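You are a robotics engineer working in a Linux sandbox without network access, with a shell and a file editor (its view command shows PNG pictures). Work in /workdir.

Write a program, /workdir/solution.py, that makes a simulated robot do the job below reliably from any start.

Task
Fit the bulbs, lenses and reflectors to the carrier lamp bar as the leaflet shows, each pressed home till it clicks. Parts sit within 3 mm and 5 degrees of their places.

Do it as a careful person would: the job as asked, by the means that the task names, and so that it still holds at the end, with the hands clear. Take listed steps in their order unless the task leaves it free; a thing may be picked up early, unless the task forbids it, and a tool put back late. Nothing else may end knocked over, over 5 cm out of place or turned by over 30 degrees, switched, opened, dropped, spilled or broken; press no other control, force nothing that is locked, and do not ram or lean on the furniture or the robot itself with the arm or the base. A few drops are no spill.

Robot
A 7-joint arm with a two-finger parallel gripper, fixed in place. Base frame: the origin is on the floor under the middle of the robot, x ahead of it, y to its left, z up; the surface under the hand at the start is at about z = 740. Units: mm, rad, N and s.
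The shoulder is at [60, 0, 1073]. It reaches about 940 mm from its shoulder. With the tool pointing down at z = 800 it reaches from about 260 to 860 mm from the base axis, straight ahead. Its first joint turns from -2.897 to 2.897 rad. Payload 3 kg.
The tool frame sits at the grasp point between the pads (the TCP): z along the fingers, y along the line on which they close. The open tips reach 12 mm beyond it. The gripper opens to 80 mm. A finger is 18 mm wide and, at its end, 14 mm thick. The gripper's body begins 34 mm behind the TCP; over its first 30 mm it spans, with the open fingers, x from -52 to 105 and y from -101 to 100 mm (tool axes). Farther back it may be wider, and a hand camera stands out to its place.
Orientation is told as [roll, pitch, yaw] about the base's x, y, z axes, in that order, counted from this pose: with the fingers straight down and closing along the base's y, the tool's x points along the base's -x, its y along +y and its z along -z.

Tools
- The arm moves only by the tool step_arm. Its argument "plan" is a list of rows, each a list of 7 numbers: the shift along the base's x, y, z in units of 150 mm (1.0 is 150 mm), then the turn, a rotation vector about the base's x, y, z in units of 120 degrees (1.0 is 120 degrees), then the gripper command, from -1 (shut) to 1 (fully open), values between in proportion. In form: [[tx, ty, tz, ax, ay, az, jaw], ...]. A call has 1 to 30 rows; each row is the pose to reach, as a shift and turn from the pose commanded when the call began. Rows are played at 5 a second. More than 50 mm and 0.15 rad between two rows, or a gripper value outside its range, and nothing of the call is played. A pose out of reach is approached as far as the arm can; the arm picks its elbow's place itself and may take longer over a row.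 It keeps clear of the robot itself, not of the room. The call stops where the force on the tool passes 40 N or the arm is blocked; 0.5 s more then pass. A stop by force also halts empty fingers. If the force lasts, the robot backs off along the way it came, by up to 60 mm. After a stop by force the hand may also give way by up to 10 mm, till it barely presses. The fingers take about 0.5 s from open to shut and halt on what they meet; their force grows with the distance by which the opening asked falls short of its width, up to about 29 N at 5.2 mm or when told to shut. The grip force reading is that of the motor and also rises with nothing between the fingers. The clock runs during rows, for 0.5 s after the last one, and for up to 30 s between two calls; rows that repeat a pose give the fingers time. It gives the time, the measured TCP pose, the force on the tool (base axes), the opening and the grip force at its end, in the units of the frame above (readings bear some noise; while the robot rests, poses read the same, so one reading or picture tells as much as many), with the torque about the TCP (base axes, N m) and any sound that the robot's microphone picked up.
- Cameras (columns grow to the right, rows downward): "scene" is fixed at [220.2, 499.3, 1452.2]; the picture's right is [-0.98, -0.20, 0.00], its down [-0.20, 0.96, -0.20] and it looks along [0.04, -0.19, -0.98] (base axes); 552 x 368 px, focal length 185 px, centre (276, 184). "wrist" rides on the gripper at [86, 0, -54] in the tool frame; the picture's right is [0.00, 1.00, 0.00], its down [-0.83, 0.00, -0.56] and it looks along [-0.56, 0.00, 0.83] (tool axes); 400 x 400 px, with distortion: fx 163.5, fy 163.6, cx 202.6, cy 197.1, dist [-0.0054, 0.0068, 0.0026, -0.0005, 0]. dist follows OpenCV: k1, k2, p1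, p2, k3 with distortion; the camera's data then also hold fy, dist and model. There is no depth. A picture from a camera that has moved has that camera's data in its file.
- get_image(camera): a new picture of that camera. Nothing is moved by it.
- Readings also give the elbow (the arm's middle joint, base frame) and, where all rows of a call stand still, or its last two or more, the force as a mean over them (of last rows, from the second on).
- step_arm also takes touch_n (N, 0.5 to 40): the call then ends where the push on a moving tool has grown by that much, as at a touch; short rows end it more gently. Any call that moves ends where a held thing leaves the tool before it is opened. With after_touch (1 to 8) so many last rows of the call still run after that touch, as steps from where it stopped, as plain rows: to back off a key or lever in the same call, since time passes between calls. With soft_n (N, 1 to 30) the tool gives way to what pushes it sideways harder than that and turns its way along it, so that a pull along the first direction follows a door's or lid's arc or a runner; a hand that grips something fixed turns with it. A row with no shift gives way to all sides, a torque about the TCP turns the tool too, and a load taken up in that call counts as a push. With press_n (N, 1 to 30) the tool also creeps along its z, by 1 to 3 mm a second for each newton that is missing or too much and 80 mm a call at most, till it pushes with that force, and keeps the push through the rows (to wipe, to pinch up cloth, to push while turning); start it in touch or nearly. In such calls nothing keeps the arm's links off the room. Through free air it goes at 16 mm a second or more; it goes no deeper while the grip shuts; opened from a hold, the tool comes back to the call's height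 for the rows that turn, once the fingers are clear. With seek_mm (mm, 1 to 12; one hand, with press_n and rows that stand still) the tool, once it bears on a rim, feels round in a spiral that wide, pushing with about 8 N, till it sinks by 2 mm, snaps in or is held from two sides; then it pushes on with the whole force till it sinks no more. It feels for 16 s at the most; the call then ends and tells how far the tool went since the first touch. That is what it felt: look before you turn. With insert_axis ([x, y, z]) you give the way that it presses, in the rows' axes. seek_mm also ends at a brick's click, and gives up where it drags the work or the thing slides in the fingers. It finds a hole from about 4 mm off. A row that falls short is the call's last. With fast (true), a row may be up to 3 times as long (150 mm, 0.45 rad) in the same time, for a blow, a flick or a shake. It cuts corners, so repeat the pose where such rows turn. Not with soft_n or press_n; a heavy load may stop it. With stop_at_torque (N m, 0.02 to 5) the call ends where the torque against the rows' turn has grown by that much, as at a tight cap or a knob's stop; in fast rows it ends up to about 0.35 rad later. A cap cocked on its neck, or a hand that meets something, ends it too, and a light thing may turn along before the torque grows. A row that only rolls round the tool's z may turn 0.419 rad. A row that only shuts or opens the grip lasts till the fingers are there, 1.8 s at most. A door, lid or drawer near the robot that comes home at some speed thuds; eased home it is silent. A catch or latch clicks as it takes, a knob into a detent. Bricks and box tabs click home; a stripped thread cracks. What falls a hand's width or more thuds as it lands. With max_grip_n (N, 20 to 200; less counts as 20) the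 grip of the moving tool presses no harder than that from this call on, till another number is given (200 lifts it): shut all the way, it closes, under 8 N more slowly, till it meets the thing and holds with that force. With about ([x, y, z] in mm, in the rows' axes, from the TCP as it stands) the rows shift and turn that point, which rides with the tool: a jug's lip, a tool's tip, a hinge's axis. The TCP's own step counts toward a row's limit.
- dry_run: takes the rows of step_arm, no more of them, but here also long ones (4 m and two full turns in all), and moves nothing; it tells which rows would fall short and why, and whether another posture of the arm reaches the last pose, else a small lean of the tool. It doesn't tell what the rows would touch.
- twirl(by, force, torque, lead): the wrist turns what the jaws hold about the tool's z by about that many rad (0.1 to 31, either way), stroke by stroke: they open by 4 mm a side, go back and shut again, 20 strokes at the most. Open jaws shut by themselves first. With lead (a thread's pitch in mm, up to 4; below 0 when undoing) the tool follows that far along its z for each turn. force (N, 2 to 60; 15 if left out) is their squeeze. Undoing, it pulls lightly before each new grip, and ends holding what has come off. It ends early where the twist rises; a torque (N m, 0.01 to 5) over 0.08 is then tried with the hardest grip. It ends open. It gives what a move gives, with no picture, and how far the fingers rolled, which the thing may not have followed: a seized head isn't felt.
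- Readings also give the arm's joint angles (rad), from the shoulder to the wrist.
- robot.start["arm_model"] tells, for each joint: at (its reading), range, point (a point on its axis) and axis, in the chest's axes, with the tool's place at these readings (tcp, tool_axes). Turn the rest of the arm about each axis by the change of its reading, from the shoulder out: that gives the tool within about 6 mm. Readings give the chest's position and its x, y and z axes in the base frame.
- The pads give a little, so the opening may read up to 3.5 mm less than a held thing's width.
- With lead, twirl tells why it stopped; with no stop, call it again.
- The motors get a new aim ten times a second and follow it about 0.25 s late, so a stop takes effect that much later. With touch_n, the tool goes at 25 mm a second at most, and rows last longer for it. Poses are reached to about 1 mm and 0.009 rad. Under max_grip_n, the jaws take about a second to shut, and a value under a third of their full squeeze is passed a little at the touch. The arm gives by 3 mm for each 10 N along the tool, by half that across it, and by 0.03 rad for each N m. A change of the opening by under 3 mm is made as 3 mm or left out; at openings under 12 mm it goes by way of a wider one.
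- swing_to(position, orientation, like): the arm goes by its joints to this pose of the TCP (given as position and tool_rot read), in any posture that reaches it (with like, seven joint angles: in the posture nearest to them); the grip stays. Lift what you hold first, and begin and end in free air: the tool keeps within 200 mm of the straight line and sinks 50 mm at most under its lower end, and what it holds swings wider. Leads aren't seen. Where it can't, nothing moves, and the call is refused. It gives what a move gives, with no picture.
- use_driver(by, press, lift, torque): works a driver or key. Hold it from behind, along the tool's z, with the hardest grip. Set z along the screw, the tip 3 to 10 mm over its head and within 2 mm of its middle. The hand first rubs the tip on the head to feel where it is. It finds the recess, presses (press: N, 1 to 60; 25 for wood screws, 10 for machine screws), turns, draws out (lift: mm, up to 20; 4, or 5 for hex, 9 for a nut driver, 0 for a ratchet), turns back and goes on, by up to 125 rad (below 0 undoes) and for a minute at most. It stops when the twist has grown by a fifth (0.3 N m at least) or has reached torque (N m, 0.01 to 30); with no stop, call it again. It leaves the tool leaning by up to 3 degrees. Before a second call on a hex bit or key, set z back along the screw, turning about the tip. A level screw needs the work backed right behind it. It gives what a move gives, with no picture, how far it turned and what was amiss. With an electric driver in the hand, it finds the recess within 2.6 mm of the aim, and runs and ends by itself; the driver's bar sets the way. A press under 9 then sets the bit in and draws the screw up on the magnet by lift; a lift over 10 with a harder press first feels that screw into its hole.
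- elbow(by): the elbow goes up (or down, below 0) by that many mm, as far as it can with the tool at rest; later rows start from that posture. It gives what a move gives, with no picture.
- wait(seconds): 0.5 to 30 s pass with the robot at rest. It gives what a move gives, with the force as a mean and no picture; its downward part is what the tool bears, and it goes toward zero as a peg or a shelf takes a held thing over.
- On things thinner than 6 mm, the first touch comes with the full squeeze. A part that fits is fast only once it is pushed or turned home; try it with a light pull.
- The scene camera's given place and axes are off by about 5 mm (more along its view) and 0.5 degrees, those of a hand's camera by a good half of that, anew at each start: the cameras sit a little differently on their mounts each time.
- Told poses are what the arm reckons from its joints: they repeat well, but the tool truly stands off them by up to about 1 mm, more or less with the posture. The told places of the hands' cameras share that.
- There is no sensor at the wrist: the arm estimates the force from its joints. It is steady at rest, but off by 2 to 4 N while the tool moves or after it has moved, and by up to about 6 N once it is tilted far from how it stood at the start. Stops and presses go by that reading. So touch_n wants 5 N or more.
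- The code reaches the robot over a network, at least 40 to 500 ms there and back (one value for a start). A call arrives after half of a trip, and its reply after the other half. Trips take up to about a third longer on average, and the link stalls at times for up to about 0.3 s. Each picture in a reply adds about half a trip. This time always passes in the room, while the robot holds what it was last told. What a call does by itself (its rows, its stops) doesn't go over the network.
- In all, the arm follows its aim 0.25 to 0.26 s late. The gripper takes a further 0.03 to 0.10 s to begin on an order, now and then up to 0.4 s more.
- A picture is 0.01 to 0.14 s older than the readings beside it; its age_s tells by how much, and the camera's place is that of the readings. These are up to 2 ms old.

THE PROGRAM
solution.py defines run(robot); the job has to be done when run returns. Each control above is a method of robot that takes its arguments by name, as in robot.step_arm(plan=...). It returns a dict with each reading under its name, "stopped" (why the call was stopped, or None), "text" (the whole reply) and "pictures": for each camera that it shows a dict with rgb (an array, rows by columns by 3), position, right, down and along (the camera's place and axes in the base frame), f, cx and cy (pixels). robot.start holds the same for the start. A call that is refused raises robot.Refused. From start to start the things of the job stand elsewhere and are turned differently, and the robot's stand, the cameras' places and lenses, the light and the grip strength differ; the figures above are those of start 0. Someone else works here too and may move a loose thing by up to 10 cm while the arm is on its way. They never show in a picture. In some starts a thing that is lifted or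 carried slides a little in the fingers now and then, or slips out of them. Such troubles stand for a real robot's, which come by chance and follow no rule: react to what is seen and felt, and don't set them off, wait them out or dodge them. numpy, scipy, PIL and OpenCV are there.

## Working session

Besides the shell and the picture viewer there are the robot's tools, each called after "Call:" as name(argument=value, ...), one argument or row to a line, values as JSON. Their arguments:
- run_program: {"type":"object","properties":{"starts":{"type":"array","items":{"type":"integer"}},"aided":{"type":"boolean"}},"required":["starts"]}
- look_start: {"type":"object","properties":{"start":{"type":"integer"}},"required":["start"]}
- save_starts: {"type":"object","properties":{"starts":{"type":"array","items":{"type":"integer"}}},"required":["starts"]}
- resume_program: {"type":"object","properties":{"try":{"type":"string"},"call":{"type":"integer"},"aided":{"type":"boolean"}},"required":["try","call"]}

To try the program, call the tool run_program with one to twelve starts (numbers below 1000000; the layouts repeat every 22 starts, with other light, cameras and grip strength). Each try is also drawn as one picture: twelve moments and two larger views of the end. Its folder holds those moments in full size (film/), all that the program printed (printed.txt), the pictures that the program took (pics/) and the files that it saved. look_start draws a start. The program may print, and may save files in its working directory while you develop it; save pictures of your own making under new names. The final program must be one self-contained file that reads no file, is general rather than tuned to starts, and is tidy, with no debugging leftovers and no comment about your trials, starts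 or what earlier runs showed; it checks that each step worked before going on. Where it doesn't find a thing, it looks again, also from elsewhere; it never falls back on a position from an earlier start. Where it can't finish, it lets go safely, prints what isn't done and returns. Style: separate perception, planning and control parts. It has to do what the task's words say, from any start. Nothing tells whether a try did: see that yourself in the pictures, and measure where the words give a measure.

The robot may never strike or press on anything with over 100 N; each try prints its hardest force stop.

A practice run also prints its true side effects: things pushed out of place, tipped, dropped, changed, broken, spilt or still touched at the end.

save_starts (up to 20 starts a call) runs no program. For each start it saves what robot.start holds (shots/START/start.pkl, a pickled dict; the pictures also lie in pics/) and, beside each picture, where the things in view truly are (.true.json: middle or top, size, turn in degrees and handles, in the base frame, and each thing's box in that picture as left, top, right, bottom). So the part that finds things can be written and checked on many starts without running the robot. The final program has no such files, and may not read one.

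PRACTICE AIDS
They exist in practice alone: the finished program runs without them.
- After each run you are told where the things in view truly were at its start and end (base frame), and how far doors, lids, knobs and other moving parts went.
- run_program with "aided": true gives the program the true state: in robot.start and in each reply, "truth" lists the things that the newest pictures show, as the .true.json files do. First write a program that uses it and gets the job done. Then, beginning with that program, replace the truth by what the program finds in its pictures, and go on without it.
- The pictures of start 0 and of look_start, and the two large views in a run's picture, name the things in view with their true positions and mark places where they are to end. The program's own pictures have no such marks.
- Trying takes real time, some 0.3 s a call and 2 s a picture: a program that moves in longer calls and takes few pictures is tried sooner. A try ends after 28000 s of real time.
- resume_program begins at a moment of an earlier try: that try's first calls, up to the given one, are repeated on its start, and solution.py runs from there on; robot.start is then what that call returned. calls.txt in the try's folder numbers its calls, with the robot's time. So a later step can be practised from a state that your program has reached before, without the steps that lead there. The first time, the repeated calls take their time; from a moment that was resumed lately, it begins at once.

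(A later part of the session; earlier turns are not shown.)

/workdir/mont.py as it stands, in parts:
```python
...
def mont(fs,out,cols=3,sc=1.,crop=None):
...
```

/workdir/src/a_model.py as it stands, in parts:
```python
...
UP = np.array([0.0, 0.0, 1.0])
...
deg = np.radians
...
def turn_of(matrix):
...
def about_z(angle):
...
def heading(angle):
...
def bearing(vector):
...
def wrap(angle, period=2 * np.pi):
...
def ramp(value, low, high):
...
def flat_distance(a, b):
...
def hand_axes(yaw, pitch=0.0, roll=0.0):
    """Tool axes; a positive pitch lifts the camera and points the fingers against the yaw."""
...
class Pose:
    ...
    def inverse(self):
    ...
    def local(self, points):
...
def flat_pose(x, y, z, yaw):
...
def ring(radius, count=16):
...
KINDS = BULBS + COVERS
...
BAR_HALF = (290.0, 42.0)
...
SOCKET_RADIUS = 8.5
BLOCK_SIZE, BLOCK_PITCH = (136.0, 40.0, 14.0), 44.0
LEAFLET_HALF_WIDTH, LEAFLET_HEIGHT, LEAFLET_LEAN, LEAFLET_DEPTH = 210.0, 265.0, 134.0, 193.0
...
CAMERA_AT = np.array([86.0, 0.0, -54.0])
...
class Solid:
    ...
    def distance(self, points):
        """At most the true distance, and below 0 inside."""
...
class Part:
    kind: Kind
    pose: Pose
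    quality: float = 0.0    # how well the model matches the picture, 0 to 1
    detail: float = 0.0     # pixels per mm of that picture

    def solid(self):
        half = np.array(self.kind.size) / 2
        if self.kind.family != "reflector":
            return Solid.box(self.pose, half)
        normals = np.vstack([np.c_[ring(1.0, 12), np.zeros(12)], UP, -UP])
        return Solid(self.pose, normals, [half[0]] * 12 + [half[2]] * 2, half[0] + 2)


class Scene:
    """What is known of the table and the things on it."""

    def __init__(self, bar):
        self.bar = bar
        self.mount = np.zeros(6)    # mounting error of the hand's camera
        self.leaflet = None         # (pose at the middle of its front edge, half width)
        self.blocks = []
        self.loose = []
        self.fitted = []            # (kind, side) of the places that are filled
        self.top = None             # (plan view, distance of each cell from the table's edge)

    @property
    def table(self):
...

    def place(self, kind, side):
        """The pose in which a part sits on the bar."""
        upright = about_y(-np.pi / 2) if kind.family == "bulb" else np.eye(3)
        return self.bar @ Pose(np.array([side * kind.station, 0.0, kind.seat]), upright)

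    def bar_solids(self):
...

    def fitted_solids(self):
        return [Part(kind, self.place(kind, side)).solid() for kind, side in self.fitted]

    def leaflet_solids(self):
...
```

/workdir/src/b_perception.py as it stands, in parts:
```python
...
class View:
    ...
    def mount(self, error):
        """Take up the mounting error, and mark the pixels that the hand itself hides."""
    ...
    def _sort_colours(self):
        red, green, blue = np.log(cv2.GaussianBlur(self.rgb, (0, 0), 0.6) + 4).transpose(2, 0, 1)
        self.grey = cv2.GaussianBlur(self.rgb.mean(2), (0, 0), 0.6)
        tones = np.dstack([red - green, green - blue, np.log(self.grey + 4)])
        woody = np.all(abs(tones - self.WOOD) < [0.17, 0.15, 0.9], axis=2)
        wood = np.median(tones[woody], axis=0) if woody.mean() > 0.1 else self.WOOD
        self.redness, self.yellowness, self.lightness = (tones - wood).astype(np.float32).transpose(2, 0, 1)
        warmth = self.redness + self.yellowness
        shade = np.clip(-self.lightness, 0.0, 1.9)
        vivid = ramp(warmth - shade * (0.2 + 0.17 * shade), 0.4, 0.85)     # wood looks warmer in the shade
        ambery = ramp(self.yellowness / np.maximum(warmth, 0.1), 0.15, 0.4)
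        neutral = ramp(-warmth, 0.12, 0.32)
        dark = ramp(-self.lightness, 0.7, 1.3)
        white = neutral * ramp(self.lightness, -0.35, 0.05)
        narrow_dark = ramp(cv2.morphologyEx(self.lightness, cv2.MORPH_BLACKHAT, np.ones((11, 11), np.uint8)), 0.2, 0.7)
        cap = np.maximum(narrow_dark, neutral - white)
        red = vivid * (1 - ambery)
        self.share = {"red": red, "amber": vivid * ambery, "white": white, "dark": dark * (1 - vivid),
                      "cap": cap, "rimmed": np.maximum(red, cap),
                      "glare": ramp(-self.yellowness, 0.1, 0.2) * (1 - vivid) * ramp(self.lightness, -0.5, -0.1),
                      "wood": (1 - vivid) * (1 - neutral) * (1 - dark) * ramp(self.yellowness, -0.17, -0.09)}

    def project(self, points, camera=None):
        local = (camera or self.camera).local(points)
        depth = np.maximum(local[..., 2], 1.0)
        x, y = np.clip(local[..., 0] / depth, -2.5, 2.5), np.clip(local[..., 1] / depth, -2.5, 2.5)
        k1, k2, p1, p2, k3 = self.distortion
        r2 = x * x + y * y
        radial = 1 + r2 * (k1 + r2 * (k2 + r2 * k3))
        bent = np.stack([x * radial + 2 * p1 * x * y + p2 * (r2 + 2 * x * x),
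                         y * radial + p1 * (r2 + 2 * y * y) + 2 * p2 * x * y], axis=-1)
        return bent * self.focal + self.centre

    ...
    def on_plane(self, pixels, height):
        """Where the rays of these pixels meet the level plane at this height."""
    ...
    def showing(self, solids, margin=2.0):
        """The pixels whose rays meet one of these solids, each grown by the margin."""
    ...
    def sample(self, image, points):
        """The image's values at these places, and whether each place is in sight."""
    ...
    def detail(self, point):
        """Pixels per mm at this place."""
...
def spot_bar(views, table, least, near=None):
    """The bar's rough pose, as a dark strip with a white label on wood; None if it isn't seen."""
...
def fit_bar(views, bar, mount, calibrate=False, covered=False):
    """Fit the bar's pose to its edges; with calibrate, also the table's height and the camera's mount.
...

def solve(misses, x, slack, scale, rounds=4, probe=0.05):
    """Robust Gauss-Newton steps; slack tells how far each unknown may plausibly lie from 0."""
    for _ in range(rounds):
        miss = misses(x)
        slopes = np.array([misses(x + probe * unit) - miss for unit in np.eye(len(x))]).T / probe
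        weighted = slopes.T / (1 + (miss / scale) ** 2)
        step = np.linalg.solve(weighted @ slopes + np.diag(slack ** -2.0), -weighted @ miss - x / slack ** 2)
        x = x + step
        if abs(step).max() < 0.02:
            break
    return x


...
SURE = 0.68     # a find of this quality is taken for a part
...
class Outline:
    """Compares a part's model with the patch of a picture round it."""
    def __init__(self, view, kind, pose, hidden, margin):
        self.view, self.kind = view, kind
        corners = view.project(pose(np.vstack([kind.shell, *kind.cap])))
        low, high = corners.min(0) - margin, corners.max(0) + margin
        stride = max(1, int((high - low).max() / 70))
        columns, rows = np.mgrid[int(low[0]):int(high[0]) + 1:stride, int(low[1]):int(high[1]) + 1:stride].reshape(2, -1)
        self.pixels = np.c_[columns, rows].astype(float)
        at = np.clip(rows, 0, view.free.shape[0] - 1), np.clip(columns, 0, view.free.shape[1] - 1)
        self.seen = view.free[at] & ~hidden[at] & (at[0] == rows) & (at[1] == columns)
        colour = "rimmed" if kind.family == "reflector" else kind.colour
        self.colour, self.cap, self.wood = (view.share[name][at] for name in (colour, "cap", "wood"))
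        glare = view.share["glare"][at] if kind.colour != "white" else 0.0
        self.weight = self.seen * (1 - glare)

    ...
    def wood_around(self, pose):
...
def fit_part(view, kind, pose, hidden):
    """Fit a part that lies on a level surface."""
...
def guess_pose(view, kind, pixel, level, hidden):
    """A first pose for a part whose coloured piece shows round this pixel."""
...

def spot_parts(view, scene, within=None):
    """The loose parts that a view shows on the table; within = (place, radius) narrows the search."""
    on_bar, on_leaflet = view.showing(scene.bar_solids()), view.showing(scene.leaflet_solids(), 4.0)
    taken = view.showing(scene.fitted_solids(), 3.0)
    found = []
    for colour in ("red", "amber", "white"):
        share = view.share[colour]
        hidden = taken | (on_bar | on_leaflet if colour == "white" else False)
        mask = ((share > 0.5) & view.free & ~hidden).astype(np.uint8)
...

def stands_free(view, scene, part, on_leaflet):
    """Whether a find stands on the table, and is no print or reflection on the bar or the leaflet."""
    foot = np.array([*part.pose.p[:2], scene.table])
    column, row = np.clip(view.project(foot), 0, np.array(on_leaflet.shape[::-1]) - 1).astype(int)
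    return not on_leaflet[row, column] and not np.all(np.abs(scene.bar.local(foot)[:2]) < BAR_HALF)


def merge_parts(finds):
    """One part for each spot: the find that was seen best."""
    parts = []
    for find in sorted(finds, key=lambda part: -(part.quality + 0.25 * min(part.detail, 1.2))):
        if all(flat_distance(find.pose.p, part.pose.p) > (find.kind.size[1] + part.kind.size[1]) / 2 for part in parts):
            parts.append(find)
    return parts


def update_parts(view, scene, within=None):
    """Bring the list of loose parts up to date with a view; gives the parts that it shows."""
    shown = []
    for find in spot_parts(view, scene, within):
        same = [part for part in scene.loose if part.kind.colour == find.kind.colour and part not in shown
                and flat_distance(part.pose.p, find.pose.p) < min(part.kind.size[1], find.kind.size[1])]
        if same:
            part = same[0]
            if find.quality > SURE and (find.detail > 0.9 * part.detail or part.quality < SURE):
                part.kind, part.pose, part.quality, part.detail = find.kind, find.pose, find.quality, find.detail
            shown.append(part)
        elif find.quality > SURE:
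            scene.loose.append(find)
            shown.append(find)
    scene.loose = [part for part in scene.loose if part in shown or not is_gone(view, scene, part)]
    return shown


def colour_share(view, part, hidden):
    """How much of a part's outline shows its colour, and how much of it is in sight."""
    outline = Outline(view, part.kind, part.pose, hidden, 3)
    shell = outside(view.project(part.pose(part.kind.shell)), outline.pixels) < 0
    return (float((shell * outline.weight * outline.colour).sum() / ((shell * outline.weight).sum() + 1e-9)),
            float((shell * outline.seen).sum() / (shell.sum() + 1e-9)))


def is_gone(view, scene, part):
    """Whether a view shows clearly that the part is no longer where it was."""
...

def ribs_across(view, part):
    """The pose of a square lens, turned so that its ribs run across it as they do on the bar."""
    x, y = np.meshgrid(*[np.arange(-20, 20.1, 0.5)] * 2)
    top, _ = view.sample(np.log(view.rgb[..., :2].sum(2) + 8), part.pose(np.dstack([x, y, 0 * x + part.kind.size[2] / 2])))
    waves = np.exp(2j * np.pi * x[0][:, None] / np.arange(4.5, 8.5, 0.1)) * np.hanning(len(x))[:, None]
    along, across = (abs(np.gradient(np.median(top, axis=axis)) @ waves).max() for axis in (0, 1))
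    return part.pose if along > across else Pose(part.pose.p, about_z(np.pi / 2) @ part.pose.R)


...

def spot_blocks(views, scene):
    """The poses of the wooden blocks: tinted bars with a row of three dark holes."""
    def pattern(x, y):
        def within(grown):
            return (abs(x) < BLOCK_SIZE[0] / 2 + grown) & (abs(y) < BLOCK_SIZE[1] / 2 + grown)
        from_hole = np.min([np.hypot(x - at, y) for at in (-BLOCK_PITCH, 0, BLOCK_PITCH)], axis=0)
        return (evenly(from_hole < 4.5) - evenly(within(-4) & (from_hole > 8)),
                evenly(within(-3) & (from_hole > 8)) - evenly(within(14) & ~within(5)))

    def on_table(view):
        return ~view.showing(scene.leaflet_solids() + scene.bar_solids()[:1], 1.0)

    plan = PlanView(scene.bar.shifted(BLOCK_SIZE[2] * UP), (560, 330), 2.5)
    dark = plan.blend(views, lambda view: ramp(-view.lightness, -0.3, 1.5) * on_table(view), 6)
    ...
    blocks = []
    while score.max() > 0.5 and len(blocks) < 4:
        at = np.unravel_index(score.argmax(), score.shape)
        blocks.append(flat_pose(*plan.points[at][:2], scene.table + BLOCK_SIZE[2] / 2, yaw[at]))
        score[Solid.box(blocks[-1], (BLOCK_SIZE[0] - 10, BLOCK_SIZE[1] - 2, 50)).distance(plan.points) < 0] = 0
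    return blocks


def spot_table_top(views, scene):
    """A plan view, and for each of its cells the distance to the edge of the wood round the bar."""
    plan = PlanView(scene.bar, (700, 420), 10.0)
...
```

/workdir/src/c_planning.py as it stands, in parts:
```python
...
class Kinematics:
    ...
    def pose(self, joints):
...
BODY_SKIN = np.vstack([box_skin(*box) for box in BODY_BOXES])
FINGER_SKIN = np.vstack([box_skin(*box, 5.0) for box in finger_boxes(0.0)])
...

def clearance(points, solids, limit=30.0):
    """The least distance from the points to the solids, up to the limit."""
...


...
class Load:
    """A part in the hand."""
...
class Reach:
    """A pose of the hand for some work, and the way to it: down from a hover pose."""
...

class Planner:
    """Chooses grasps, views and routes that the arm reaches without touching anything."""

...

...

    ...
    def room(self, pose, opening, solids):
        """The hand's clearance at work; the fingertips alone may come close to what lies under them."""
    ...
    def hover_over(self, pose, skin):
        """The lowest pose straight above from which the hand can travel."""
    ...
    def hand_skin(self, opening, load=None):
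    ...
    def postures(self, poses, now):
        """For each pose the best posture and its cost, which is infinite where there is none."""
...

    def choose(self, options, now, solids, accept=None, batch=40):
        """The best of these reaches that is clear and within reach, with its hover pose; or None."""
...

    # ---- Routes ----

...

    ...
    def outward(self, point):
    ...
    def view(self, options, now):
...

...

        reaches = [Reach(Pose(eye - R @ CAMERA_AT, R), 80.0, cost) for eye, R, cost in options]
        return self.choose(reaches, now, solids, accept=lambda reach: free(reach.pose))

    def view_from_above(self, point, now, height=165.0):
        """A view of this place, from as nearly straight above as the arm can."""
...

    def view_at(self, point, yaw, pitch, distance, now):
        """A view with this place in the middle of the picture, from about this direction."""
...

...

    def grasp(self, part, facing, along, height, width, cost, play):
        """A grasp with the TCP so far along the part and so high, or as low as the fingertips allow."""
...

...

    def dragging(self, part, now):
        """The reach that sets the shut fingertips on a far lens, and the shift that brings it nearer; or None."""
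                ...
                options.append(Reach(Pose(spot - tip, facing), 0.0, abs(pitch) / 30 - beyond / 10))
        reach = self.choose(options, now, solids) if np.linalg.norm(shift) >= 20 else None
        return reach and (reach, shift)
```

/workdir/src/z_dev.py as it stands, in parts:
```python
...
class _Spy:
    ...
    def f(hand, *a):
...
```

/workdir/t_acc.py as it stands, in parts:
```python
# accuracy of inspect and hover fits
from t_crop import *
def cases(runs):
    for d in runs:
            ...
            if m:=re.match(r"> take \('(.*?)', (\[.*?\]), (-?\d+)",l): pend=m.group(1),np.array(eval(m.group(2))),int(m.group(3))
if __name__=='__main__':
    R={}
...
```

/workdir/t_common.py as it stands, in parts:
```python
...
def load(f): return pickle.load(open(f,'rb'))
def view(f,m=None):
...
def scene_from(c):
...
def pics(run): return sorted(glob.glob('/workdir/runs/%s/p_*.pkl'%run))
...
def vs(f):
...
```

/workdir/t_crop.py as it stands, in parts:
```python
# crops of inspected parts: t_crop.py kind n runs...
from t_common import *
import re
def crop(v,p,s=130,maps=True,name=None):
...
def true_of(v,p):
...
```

```bash
cd /workdir && export OMP_NUM_THREADS=1 && sed -i 's/        colour = "rimmed" if kind.family == "reflector" else kind.colour\n//' src/b_perception.py && python - <<'E'
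s=open('src/b_perception.py').read()
s=s.replace('''        colour = "rimmed" if kind.family == "reflector" else kind.colour
        self.colour, self.cap, self.wood = (view.share[name][at] for name in (colour, "cap", "wood"))''','''        self.colour, self.cap, self.wood = (view.share[name][at] for name in (kind.colour, "cap", "wood"))''')
s=s.replace('''"cap": cap, "rimmed": np.maximum(red, cap),''','''"cap": cap,''')
open('src/b_perception.py','w').write(s)
E
for prof in "(3, 24), (4.5, 24), (6, 18)" "(0, 24), (4.5, 24), (6, 18)" "(2, 25), (4.5, 25), (6, 18)" "(2, 23), (4.5, 23), (6, 18)"; do sed -i -E "s/^(REFLECTOR = .*lathe\(\[).*(\], 2\)\))/\1$prof\2/" src/a_model.py; echo $prof; python t_acc.py refl runs/01[34]_*; done; python t_crop.py 'amber lens' 1 runs/01[34]_*
```

```text
(3, 24), (4.5, 24), (6, 18)
reflector hover0 7 mean [-0.6  0.7] rms 2.24 max 3.3 014_s7:0478 q min 0.56 med 0.86
reflector hover1 1 mean [-0.4 -0.6] rms 0.70 max 0.7 013_s2:0371 q min 0.96 med 0.96
reflector insp 8 mean [0.1 0.2] rms 0.68 max 1.3 013_s2:0367 q min 0.90 med 0.93
(0, 24), (4.5, 24), (6, 18)
reflector hover0 7 mean [-0.7  1. ] rms 2.99 max 4.0 014_s7:0478 q min 0.55 med 0.83
reflector hover1 1 mean [-0.5 -0.7] rms 0.90 max 0.9 013_s2:0371 q min 0.95 med 0.95
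reflector insp 8 mean [0.1 0.2] rms 0.68 max 1.3 013_s2:0367 q min 0.90 med 0.93
(2, 25), (4.5, 25), (6, 18)
reflector hover0 7 mean [-0.7  0.8] rms 2.66 max 3.7 014_s7:0478 q min 0.52 med 0.80
reflector hover1 1 mean [-0.4 -0.6] rms 0.78 max 0.8 013_s2:0371 q min 0.90 med 0.90
reflector insp 8 mean [0.1 0.2] rms 0.75 max 1.4 013_s2:0367 q min 0.90 med 0.92
(2, 23), (4.5, 23), (6, 18)
reflector hover0 7 mean [-0.6  0.7] rms 2.32 max 3.4 014_s7:0478 q min 0.56 med 0.86
reflector hover1 1 mean [-0.4 -0.6] rms 0.75 max 0.8 013_s2:0371 q min 0.93 med 0.93
reflector insp 8 mean [0.1 0.2] rms 0.63 max 1.2 013_s2:0367 q min 0.84 med 0.86
```

View /workdir/v/a.png

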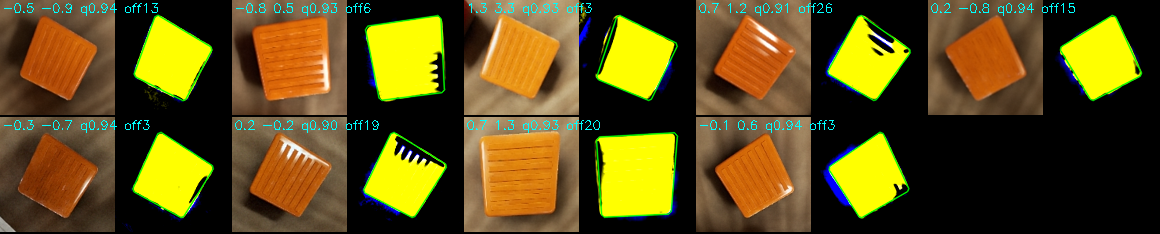

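```bash
cd /workdir && export OMP_NUM_THREADS=1 && sed -i -E "s/^(REFLECTOR = .*lathe\(\[).*(\], 2\)\))/\1(4.5, 24), (6, 20)\2/" src/a_model.py && cat > t_var.py <<'E'
import sys
src=open('t_acc.py').read().replace("if __name__=='__main__':","if 1:")
pre,post=src.split('def cases')
exec(pre.replace('from t_crop import *','')+open('t_crop.py').read().split("if __name__")[0].replace('from t_common import *',open('t_common.py').read()))
A=float(sys.argv.pop(1)); G=float(sys.argv.pop(1))
_m=Outline.misses; _i=Outline.__init__
def init(self,view,kind,pose,hidden,margin):
    _i(self,view,kind,pose,hidden,margin)
    at=np.clip(self.pixels[:,1],0,399).astype(int),np.clip(self.pixels[:,0],0,399).astype(int)
    if G and kind.colour!='white': self.weight=self.weight*(1-ramp(view.lightness[at],G,G+.15)*(1-self.colour))
def misses(self,pose,bleed=0.,soft=.5):
    m=_m(self,pose,bleed,soft)
    return np.where(m>0,A*m,m) if not self.kind.cap else m
Outline.misses=misses; Outline.__init__=init
exec('def cases'+post)
E
for v in "1 0" "0.5 0" "0.3 0" "1 0.25" "0.5 0.25"; do echo $v; python t_var.py $v 'lens|refl' runs/01[34]_* | cut -c1-100; done
```

```text
1 0
amber lens hover0 8 mean [0.3 0.7] rms 1.52 max 3.1 013_s2:0426 q min 0.91 med 0.96
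amber lens insp 9 mean [0.2 0.5] rms 1.50 max 3.5 013_s2:0296 q min 0.90 med 0.93
red lens hover0 6 mean [0.5 0.2] rms 1.26 max 1.7 013_s2:0335 q min 0.92 med 0.97
red lens insp 8 mean [-0.1  0. ] rms 0.63 max 0.9 013_s2:0331 q min 0.96 med 0.97
reflector hover0 7 mean [-0.6  0.5] rms 1.88 max 2.9 014_s7:0478 q min 0.56 med 0.87
reflector hover1 1 mean [-0.3 -0.5] rms 0.60 max 0.6 013_s2:0371 q min 0.96 med 0.96
reflector insp 8 mean [0.1 0.2] rms 0.68 max 1.3 013_s2:0367 q min 0.90 med 0.93
0.5 0
amber lens hover0 8 mean [0.3 0.8] rms 1.61 max 3.2 013_s2:0426 q min 0.91 med 0.96
amber lens insp 9 mean [0.1 0.4] rms 1.38 max 3.2 013_s2:0296 q min 0.90 med 0.93
red lens hover0 6 mean [0.5 0.2] rms 1.25 max 1.8 013_s2:0457 q min 0.92 med 0.97
red lens insp 8 mean [-0.  0.] rms 0.63 max 1.0 013_s2:0331 q min 0.96 med 0.97
reflector hover0 7 mean [-0.6  0.5] rms 1.85 max 2.8 014_s7:0478 q min 0.57 med 0.87
reflector hover1 1 mean [-0.4 -0.5] rms 0.64 max 0.6 013_s2:0371 q min 0.96 med 0.96
reflector insp 8 mean [0.2 0.2] rms 0.71 max 1.4 013_s2:0367 q min 0.90 med 0.93
0.3 0
amber lens hover0 8 mean [0.4 0.9] rms 1.67 max 3.3 013_s2:0426 q min 0.91 med 0.96
amber lens insp 9 mean [0.  0.3] rms 1.35 max 3.1 013_s2:0296 q min 0.90 med 0.93
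red lens hover0 6 mean [0.7 0.1] rms 1.43 max 1.8 013_s2:0457 q min 0.92 med 0.96
red lens insp 8 mean [0.  0.1] rms 0.62 max 1.0 013_s2:0331 q min 0.96 med 0.97
reflector hover0 7 mean [-0.6  0.6] rms 1.83 max 2.8 014_s7:0478 q min 0.57 med 0.87
reflector hover1 1 mean [-0.4 -0.5] rms 0.68 max 0.7 013_s2:0371 q min 0.96 med 0.96
reflector insp 8 mean [0.2 0.2] rms 0.72 max 1.4 013_s2:0367 q min 0.90 med 0.93
1 0.25
amber lens hover0 8 mean [0.2 0.8] rms 1.53 max 3.1 013_s2:0426 q min 0.94 med 0.96
amber lens insp 9 mean [0.1 0.3] rms 1.23 max 2.7 013_s2:0296 q min 0.94 med 0.95
red lens hover0 6 mean [0.4 0.2] rms 1.26 max 1.7 013_s2:0335 q min 0.92 med 0.97
red lens insp 8 mean [-0.1  0. ] rms 0.64 max 0.9 013_s2:0331 q min 0.96 med 0.97
reflector hover0 7 mean [-0.6  0.5] rms 1.88 max 2.9 014_s7:0478 q min 0.56 med 0.87
reflector hover1 1 mean [-0.3 -0.5] rms 0.60 max 0.6 013_s2:0371 q min 0.96 med 0.96
reflector insp 8 mean [0.1 0.2] rms 0.69 max 1.3 013_s2:0367 q min 0.90 med 0.93
0.5 0.25
amber lens hover0 8 mean [0.3 0.8] rms 1.63 max 3.2 013_s2:0426 q min 0.94 med 0.96
amber lens insp 9 mean [0.  0.3] rms 1.28 max 2.9 013_s2:0296 q min 0.94 med 0.95
red lens hover0 6 mean [0.5 0.2] rms 1.25 max 1.8 013_s2:0457 q min 0.92 med 0.97
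red lens insp 8 mean [-0.  0.] rms 0.64 max 1.0 013_s2:0331 q min 0.96 med 0.97
reflector hover0 7 mean [-0.6  0.5] rms 1.85 max 2.8 014_s7:0478 q min 0.57 med 0.87
reflector hover1 1 mean [-0.4 -0.5] rms 0.64 max 0.6 013_s2:0371 q min 0.96 med 0.96
reflector insp 8 mean [0.2 0.2] rms 0.71 max 1.4 013_s2:0367 q min 0.90 med 0.93
```

```bash
cd /workdir && export OMP_NUM_THREADS=1 && python - <<'E'
s=open('src/b_perception.py').read()
old=s[s.index('        self.share = {"red"'):s.index('    def project(')]
new='''        glare = np.maximum(ramp(-self.yellowness, 0.1, 0.2) * ramp(self.lightness, -0.5, -0.1),
                           ramp(self.lightness, 0.25, 0.4))
        self.share = {"red": vivid * (1 - ambery), "amber": vivid * ambery, "white": white, "dark": dark * (1 - vivid),
                      "cap": np.maximum(narrow_dark, neutral - white), "glare": glare * (1 - vivid),
                      "wood": (1 - vivid) * (1 - neutral) * (1 - dark) * ramp(self.yellowness, -0.17, -0.09)}

'''
s=s.replace(old,new).replace('''        cap = np.maximum(narrow_dark, neutral - white)
        red = vivid * (1 - ambery)
''','')
open('src/b_perception.py','w').write(s)
E
cat > t_det.py <<'E'
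# false finds and misses
from t_crop import *
from multiprocessing import Pool
def one(f):
    c=load(f)
    if 'scene' not in c or c['scene']['load'] or not c['truth']: return [],[],0
    v,sc=vs(f)
    if not sc.blocks:   # survey picture: use the finished survey
        later=[g for g in pics(f.split('/')[-2]) if g>f and load(g)['scene']['blocks']]
        if not later: return [],[],0
        sc=scene_from(load(later[0])); v.mount(sc.mount)
    P=spot_parts(v,sc); fp=[]; ms=[]; n=0
    for p in P:
        t=true_of(v,p)
        if p.quality>SURE and (t is None or flat_distance(t['centre'],p.pose.p)>25):
            im=crop(v,p,90,False); cv2.putText(im,'%s %.2f'%(p.kind.name[:7],p.quality),(1,10),0,.36,(255,255,0)); cv2.putText(im,'%.2f '%p.detail+f.split('start')[1][:-4].replace('/p_0',':'),(1,86),0,.33,(255,255,0)); fp.append((p.quality,im))
    for t in c['truth']:
        k=[k for k in KINDS if k.name in t['name']]; at=np.array(t['centre'],float)
        if not k or not 742<at[2]<767 or v.detail(at)<.45 or (v.camera.p-at)[2]<.7*np.linalg.norm(v.camera.p-at): continue
        if not v.sample(v.grey,at+np.c_[ring(k[0].size[0]*.7),np.zeros(16)])[1].all(): continue
        n+=1; m=[p for p in P if p.kind is k[0] and flat_distance(p.pose.p,at)<15]
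        if not m or m[0].quality<SURE:
            im=crop(v,m[0] if m else Part(k[0],Pose(at,np.eye(3))),90,False); cv2.putText(im,'%s %.2f'%(k[0].name[:7],m[0].quality if m else 0),(1,10),0,.36,(0,255,255)); cv2.putText(im,'%.2f '%v.detail(at)+f.split('start')[1][:-4].replace('/p_0',':'),(1,86),0,.33,(0,255,255)); ms.append(im)
    return fp,ms,n
if __name__=='__main__':
    F=[f for d in sys.argv[2:] for f in (lambda L:L[:9]+L[9:80:int(sys.argv[1])])(pics(d.split('/')[-1]))]
    R=Pool(2).map(one,F); fp=[x[1] for x in sorted([x for r in R for x in r[0]],key=lambda x:-x[0])]; ms=[x for r in R for x in r[1]]
    print(len(F),'pictures; false',len(fp),'missed',len(ms),'of',sum(r[2] for r in R))
    z=(fp+ms)[0]*0; mont((fp[:39]+[z]*13)[:(min(len(fp),39)+12)//13*13]+ms[::max(1,(len(ms)+51)//52)],'v/a.png',13)
E
time python t_det.py 3 runs/01[34]_*
```

```text
353 pictures; false 37 missed 11 of 372
real	1m6.798s
user	2m5.769s
sys	0m1.814s
```

View /workdir/v/a.png

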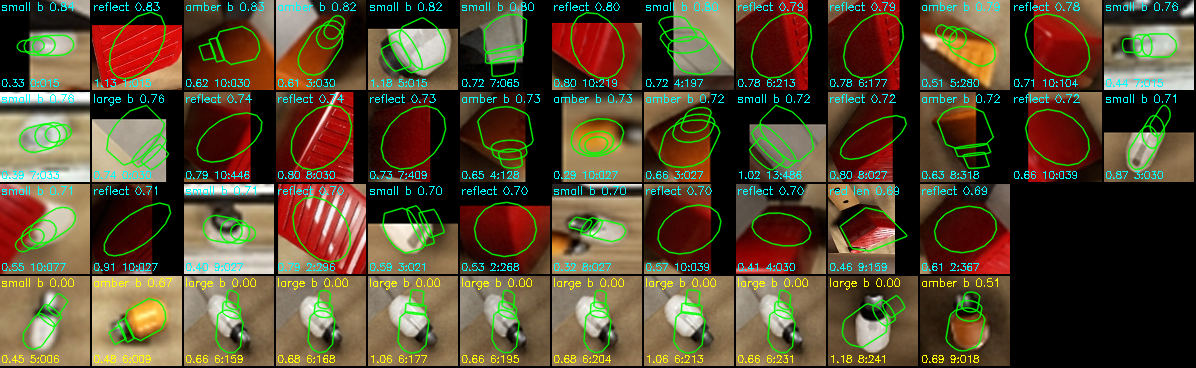

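```bash
cd /workdir && export OMP_NUM_THREADS=1 && cat > t_blk.py <<'E'
from t_common import *
import inspect as I
src=open('src/b_perception.py').read(); s=src[src.index('def spot_blocks'):]; s=s[:s.index('\n\n\n')] if '\n\n\n' in s else s
exec(s.replace("        score[Solid","        SC.append(score[at])\n        score[Solid"))
for d in sys.argv[1:]:
    F=pics(d[5:]); i=[k for k,f in enumerate(F[:16]) if load(f)['scene']['blocks']][0]; sc=scene_from(load(F[i])); V=[view(f,sc.mount) for f in F[:i]]
    T={tuple(t['centre']) for v in V for t in v.truth if 'block' in t['name']}; SC=[]
    B=spot_blocks(V,sc); print(d[5:],len(T),[('T' if min(flat_distance(b.p,t) for t in T)<8 else 'F%s'%sc.bar.local(b.p)[:2].round())+' %.2f'%s for b,s in zip(B,SC)])
E
python t_blk.py runs/01[34]_*
```

```text
013_start13 2 ['T 1.06', 'T 1.06']
013_start2 2 ['T 0.88', 'T 0.72', 'F[-138. -328.] 0.67', 'F[ 118. -315.] 0.52']
014_start0 2 ['T 1.08', 'T 0.93']
014_start1 2 ['T 0.99', 'T 0.96', 'F[-112.  308.] 0.59']
014_start10 2 ['T 1.04', 'T 0.98', 'F[-137. -172.] 0.51']
014_start3 2 ['T 1.05', 'T 1.05', 'F[  62. -313.] 0.56']Traceback (most recent call last):
  File "/workdir/t_blk.py", line 6, in <module>
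    F=pics(d[5:]); i=[k for k,f in enumerate(F[:16]) if load(f)['scene']['blocks']][0]; sc=scene_from(load(F[i])); V=[view(f,sc.mount) for f in F[:i]]
                                                        ~~~~~~~^^^^^^^^^
KeyError: 'scene'
```

```bash
cd /workdir && cp -r src src_v1 && python - <<'E'
import re
def sub(path, pairs):
    s=open(path).read()
    for a,b in pairs:
        if isinstance(a,tuple):
            i=s.index(a[0]); j=s.index(a[1],i) if a[1] else len(s); s=s[:i]+b+s[j:]
        else:
            assert s.count(a)==1,(path,a,s.count(a)); s=s.replace(a,b)
    open(path,'w').write(s)
open('ed.py','w').write(__import__('inspect').getsource(sub) if 0 else '''def sub(path, pairs):
    s=open(path).read()
    for a,b in pairs:
        if isinstance(a,tuple):
            i=s.index(a[0]); j=s.index(a[1],i) if a[1] else len(s); s=s[:i]+b+s[j:]
        else:
            assert s.count(a)==1,(path,a,s.count(a)); s=s.replace(a,b)
    open(path,'w').write(s)
''')
sub('src/a_model.py',[
('''    detail: float = 0.0     # pixels per mm of that picture
''','''    detail: float = 0.0     # pixels per mm of that picture
    failures: int = 0       # how often handling it went wrong

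    @property
    def merit(self):
        return self.quality + 0.25 * min(self.detail, 1.2)

    @property
    def floor(self):
        """The height of the surface that it lies on."""
        return float(self.pose.p[2] - self.kind.size[2] / 2)
'''),
('''        self.top = None             # (plan view, distance of each cell from the table's edge)
''','''        self.spots = None           # places on the table where a part may be laid
'''),
])
sub('src/b_perception.py',[
(('def solve(misses','def solve(misses'),'''def follow_bar(view, scene):
    """The bar's pose in one view of all of it, with whatever is fitted; None if it isn't seen well."""
    def fit_from(start):
        view.mount(scene.mount).free &= ~view.showing(scene.fitted_solids(start), 3.0)
        bar, _, agreeing = fit_bar([view], start, scene.mount, covered=True)
        view.mount(scene.mount)
        return bar if agreeing >= 70 else None

    bar = fit_from(scene.bar)
    if bar is None and (rough := spot_bar([view], scene.table, 0.1, scene.bar)):
        bar = fit_from(flat_pose(*rough.p, scene.bar.yaw + wrap(rough.yaw - scene.bar.yaw, np.pi)))
    return bar


'''),
(('def spot_parts(','def stands_free('),'''def blobs(view, colour, hidden):
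    """The patches of a colour, largest first: (area, middle pixel, whether an edge of the view cuts it)."""
    mask = ((view.share[colour] > 0.5) & view.free & ~hidden).astype(np.uint8)
    mask = cv2.morphologyEx(mask, cv2.MORPH_CLOSE, np.ones((3, 3), np.uint8))
    count, labels, stats, middles = cv2.connectedComponentsWithStats(mask)
    fringe = cv2.erode(view.free.astype(np.uint8), np.ones((5, 5), np.uint8), borderValue=0) == 0
    cut = np.bincount(labels[fringe], minlength=count) > 0.5 * np.sqrt(stats[:, cv2.CC_STAT_AREA])
    return sorted(zip(stats[1:, cv2.CC_STAT_AREA], middles[1:], cut[1:]), key=lambda blob: -blob[0])


def spot_parts(view, scene):
    """The loose parts that a view shows on the table."""
    on_bar, on_leaflet = view.showing(scene.bar_solids()), view.showing(scene.leaflet_solids(), 4.0)
    taken = view.showing(scene.fitted_solids(), 3.0)
    found = []
    for colour in ("red", "amber", "white"):
        hidden = taken | (on_bar | on_leaflet if colour == "white" else False)
        for area, pixel, cut in blobs(view, colour, hidden):
            spot = view.on_plane(pixel, scene.table + 15)[0]
            steep = view.camera.p[2] - spot[2] > 0.5 * flat_distance(view.camera.p, spot)
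            if area < 8 or not steep or taken[int(pixel[1]), int(pixel[0])] or flat_distance(spot, scene.bar.p) > 750:
                continue
            fits = []
            for kind in (kind for kind in KINDS if kind.colour == colour and not (cut and kind.family == "bulb")):
                expected = cv2.contourArea(cv2.convexHull(view.project(kind.shell + spot).astype(np.float32)))
                if 0.25 * expected < area < 2.5 * expected:
                    guess, outline = guess_pose(view, kind, pixel, scene.table, hidden)
                    if outline.wood_around(guess) > 0.2:
                        fits.append(fit_part(view, kind, guess, hidden))
            best = max(fits, key=lambda part: part.quality, default=None)
            if best is not None and best.quality > 0.45 and stands_free(view, scene, best, on_leaflet):
                found.append(replace(best, quality=min(best.quality, 0.55), detail=0.0) if cut else best)
                taken = taken | view.showing([best.solid()], 1.0)
    return found


'''),
(('def merge_parts(','def colour_share('),'''def merge_parts(finds):
    """One part for each spot: the find that was seen best."""
    parts = []
    for find in sorted(finds, key=lambda part: -part.merit):
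        if all(flat_distance(find.pose.p, part.pose.p) > (find.kind.size[1] + part.kind.size[1]) / 2 for part in parts):
            parts.append(find)
    return parts


def update_parts(view, scene):
    """Bring the list of loose parts up to date with a view."""
    shown = []
    for find in spot_parts(view, scene):
        same = [part for part in scene.loose if part.kind.colour == find.kind.colour and part not in shown
                and flat_distance(part.pose.p, find.pose.p) < 0.8 * max(part.kind.size[1], find.kind.size[1])]
        if same:
            part = min(same, key=lambda part: flat_distance(part.pose.p, find.pose.p))
            moved = find.quality > 0.85 and flat_distance(part.pose.p, find.pose.p) > 4 + 4 / find.detail
            if find.quality > SURE and (moved or find.merit > part.merit):
                part.kind, part.pose, part.quality, part.detail = find.kind, find.pose, find.quality, find.detail
            shown.append(part)
        elif find.quality > SURE:
            scene.loose.append(find)
            shown.append(find)
    scene.loose = [part for part in scene.loose if part in shown or not is_gone(view, scene, part)]


'''),
(('def ribs_across(','def ribs_across('),'''def has_moved(view, part):
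    """Whether a near view shows the part off its known pose; the more often that was wrong, the more it takes."""
    share, seen = colour_share(view, part, ~view.free)
    fit = fit_part(view, part.kind, part.pose, ~view.free)
    off = flat_distance(fit.pose.p, part.pose.p) + 0.4 * part.kind.size[0] * abs(wrap(fit.pose.yaw - part.pose.yaw))
    return seen > 0.3 and share < 0.5 - 0.15 * part.failures or fit.quality > 0.8 and off > 6 + 4 * part.failures


'''),
('while score.max() > 0.5 and','while score.max() > 0.6 and'),
(('def spot_table_top(',None),'''def table_spots(scene):
    """A grid of places that surely lie on the table, because they lie among the things that stand on it."""
    marks = scene.bar.local([part.pose.p for part in scene.loose if part.quality > 0.84] + [scene.bar.p])[:, :2]
    low, high = np.minimum(marks.min(0) + 15, [-BAR_HALF[0], -100]), np.maximum(marks.max(0) - 15, [BAR_HALF[0], 100])
    x, y = np.meshgrid(*(np.linspace(a, b, int((b - a) / 18) + 1) for a, b in zip(low, high)))
    return scene.bar(np.c_[x.ravel(), y.ravel(), np.zeros(x.size)])
'''),
])
sub('src/a_model.py',[
('''    def place(self, kind, side):
        """The pose in which a part sits on the bar."""''','''    def place(self, kind, side, bar=None):
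        """The pose in which a part sits on the bar."""'''),
('return self.bar @ Pose(np.array([side * kind.station','return (bar or self.bar) @ Pose(np.array([side * kind.station'),
('''    def fitted_solids(self):
        return [Part(kind, self.place(kind, side)).solid()''','''    def fitted_solids(self, bar=None):
        return [Part(kind, self.place(kind, side, bar)).solid()'''),
])
sub('src/c_planning.py',[
(('    def choose(self','    # ---- Routes'),'''    def choose(self, options, now, solids, accept=None, gap=GAP, patience=200):
        """The best of these reaches that is clear, within reach and accepted, with its hover pose; or None.

        The options come cheapest first; no more than patience of them are put to accept.
        """
        clear = (replace(option, cost=option.cost + 0.15 * (14 - room))
                 for option in options if (room := self.room(option.pose, option.opening, solids)) >= gap)
        while some := list(itertools.islice(clear, 40)):
            joints, costs = self.postures([option.pose for option in some], now)
            for i in np.argsort(costs + [option.cost for option in some])[:np.isfinite(costs).sum()]:
                hover = self.hover_over(some[i].pose, self.hand_skin(some[i].opening, some[i].load))
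                posture, reached = self.kinematics.solve(hover.p[None], hover.R[None], joints[i][None], 16)
                reach = replace(some[i], hover=hover, posture=posture[0])
                if reached[0] and (accept is None or accept(reach)):
                    return reach
                if (patience := patience - 1) == 0:
                    return None
        return None

'''),
(('class Planner:','class Planner:'),'''def cheapest_first(reaches):
    return sorted(reaches, key=lambda reach: reach.cost)


'''),
('''        reaches = [Reach(Pose(eye - R @ CAMERA_AT, R), 80.0, cost) for eye, R, cost in options]
        return self.choose(reaches, now, solids, accept=lambda reach: free(reach.pose))
''','''        reaches = cheapest_first(Reach(Pose(eye - R @ CAMERA_AT, R), 80.0, cost) for eye, R, cost in options)
        return self.choose((reach for reach in reaches if free(reach.pose)), now, solids)
'''),
(('    def view_from_above(','    def view_at('),'''    def view_from_above(self, point, now, height=165.0, unlike=None):
        """A view of this place, from as nearly straight above as the arm can; turned well away from the pose unlike."""
        out, options = self.outward(point), []
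        for back, higher, swing, tip in itertools.product((0, 50, 110, 190), (0, 60), range(-150, 151, 30), (20, 8)):
            eye = np.array([*point[:2], self.scene.table + height + higher]) - back * heading(out)
            slant = np.arctan2(back, height + higher)
            pitch = deg(tip + 8) - slant * np.cos(deg(swing))
            R = hand_axes(out + deg(swing), pitch, -slant * np.sin(deg(swing)) * 0.5)
            if unlike is None or np.linalg.norm(turn_of(R @ unlike.R.T)) > deg(70):
                options.append((eye, R, back / 25 + higher / 40 + abs(swing) / 400))
        return self.view(options, now)

'''),
(('    def grasp(self','    def dragging('),'''    def grasp(self, part, facing, offset, height, width, cost, play):
        """A grasp with the TCP so far off the part's middle and so high, or as low as the fingertips allow."""
        spot = part.pose([*offset, 0])
        pose = Pose(np.array([*spot[:2], part.floor + max(height, finger_depth(facing) + 1.5)]), facing)
        # The closing pads turn the part square to them.
        squared = about_z(wrap(bearing(facing[:, 1]) - part.pose.yaw, np.pi / 2)) @ part.pose.R
        held = Pose(spot - squared @ [*offset, 0], squared)
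        return Reach(pose, min(80.0, width + play), cost, Load(part.kind, pose.inverse() @ held, width))

    def fitting_grasps(self, part):
        """Grasps from which the part can be fitted."""
        kind, yaw = part.kind, part.pose.yaw
        if kind.family == "bulb":
            # The hand leans over the glass, so that a quarter turn stands the bulb on its stem.
            return [self.grasp(part, hand_axes(yaw, deg(pitch)), (BULB_GRIP - kind.seat, 0), 0, kind.size[1],
                               abs(pitch - 49) / 6 + (18 - play) / 8, play)
                    for pitch, play in itertools.product((49, 45, 41), (18, 11))]
        if kind.family == "lens":
            return [self.grasp(part, hand_axes(yaw + swing, deg(pitch)), (0, 0), height, kind.size[1],
                               abs(pitch) / 10 + (height - 36) / 20 + (24 - play) / 10, play)
                    for swing, pitch, height, play in itertools.product((0, np.pi), (0, -12, 12), (36, 45), (24, 12))]
        return [self.grasp(part, hand_axes(deg(swing)), (0, 0), 0, kind.size[1], (20 - play) / 10, play)
                for swing, play in itertools.product(range(0, 360, 15), (20, 10))]

    def moving_grasps(self, part):
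        """Grasps that serve to lay the part elsewhere."""
        kind, yaw = part.kind, part.pose.yaw
        length, width, height = kind.size
        if kind.family == "reflector":
            ways, heights = [(swing, (0, 0), width, 0.0, 14) for swing in range(0, 360, 15)], (0,)
        elif kind.family == "bulb":
            ways = [(swing + askew, (6, 0), width, abs(askew) / 12, play + abs(askew) * 0.4)
                    for swing in (0, 180) for askew in (0, -20, 20) for play in (14, 8)]
            ways += [(swing, (0, aside), length, 4 + abs(aside) / 4, play)
                     for swing in (90, 270) for aside in (0, -5, 5) for play in (12, 7)]
            heights = (0, height / 2 + 8)
        else:
            inset = length / 2 - 18
            ways = [(swing + askew, (along, 0), width, abs(askew) / 8 + abs(along) / 30, 26 if askew else 18)
                    for swing in ((0, 90, 180, 270) if length == width else (0, 180))
                    for askew in (0, -20, 20) for along in ((0,) if length == width else (0, -inset, inset))]
            heights = (36, 44)
        return [self.grasp(part, hand_axes(yaw + deg(swing), deg(pitch)), offset, z, span,
                           cost + abs(pitch) / 20 + z / 40 - play / 30, play)
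                for (swing, offset, span, cost, play), pitch, z
                in itertools.product(ways, (0, -10, 10, -20, 20, -30, 30, 40, 48), heights)]

    def pick(self, part, grasps, now, without=(), accept=None, gap=GAP, patience=200):
        """The best of these grasps, or None."""
        own = [part.solid()]
        sparing = (grasp for grasp in cheapest_first(grasps) if clearance(grasp.pose(BODY_SKIN), own) > 2)
        return self.choose(sparing, now, self.scene.solids(without=(part, *without)), accept, gap, patience)

    def pick_to_fit(self, part, side, now, without=(), leeway=np.inf):
        """The best grasp with which the part can be taken and fitted as it lies, or None."""
        grasps = [grasp for grasp in self.fitting_grasps(part) if grasp.cost <= leeway]
        return self.pick(part, grasps, now, without,
                         lambda grasp: self.fitting(grasp.load, side, grasp.posture, (part, *without)), patience=12)

    # ---- Placings ----

    def fitting(self, load, side, now, without=()):
        """The reach that puts a held part in its place on the bar, or None."""
        place = self.scene.place(load.kind, side)
        swings = (0, 180) if load.kind.family == "lens" else range(0, 360, 10)
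        options = [Reach(Pose(place.p, about_z(deg(swing)) @ place.R) @ load.pose.inverse(), load.width + 8, 0.0, load)
                   for swing in swings]
        return self.choose(options, now, self.scene.solids(without))

    def laying(self, load, now, near, side=None, avoid=None, without=()):
        """The reach that lays a held part on a free spot of the table, or None.

        With side, it can be fitted on that side from there; with avoid, it lies well off that place and the bar.
        """
        kind, solids = load.kind, self.scene.solids(without)
        spots = self.scene.spots + kind.size[2] / 2 * UP
        radius = np.hypot(*(spots - self.kinematics.shoulder)[:, :2].T)
        free = np.min([solid.distance(spots) for solid in solids], axis=0) - kind.size[0] / 2
        cost = np.linalg.norm(spots - near, axis=1) / 150 + abs(radius - 580) / 120 - np.minimum(free, 60) / 25
        if avoid is not None:
            cost += 4 * ramp(-self.scene.bar_solids()[0].distance(spots), -120, -60)
            free[np.linalg.norm(spots - avoid, axis=1) < 190] = 0
        usable = np.flatnonzero((free > 12) & (radius > 360) & (radius < 780))

        def options():
            for i, swing in itertools.product(usable[np.argsort(cost[usable])], range(-150, 181, 30)):
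                part = Part(kind, Pose(spots[i], about_z(self.outward(spots[i]) + deg(swing))))
                if side is None or kind.family != "bulb" or roomy(self.fitting_grasps(part)[0]):
                    yield Reach(part.pose @ load.pose.inverse(), load.width + 12, cost[i], load)

        def roomy(grasp):
            return self.room(grasp.pose, grasp.opening, solids) > 7

        def ready(reach):
            return self.pick_to_fit(Part(kind, reach.pose @ load.pose), side, reach.posture, without, leeway=0.0)

        return self.choose(options(), now, solids, None if side is None else ready, patience=60)

'''),
("reach = self.choose(options, now, solids) if np.linalg","reach = self.choose(cheapest_first(options), now, solids) if np.linalg"),
(('def clearance(','def clearance('),'''def finger_depth(facing):
    """How far the lowest corner of the fingers lies under the TCP."""
    return float(-(FINGER_SKIN @ facing[2]).min())


'''),
])
sub('src/a_model.py',[("BLOCK_SIZE, BLOCK_PITCH","BULB_GRIP = 56.0            # the height at which a fitted bulb is held, so that the fingers clear its socket\nBLOCK_SIZE, BLOCK_PITCH")])
E
sed -i 's/^BULB_GRIP = 56.0 /BULB_GRIP = 55.8 /' src/a_model.py; grep -n BULB_GRIP src/*.py
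```

```text
src/a_model.py:162:BULB_GRIP = 55.8            # the height at which a fitted bulb is held, so that the fingers clear its socket
src/c_planning.py:288:            return [self.grasp(part, hand_axes(yaw, deg(pitch)), (BULB_GRIP - kind.seat, 0), 0, kind.size[1],
```

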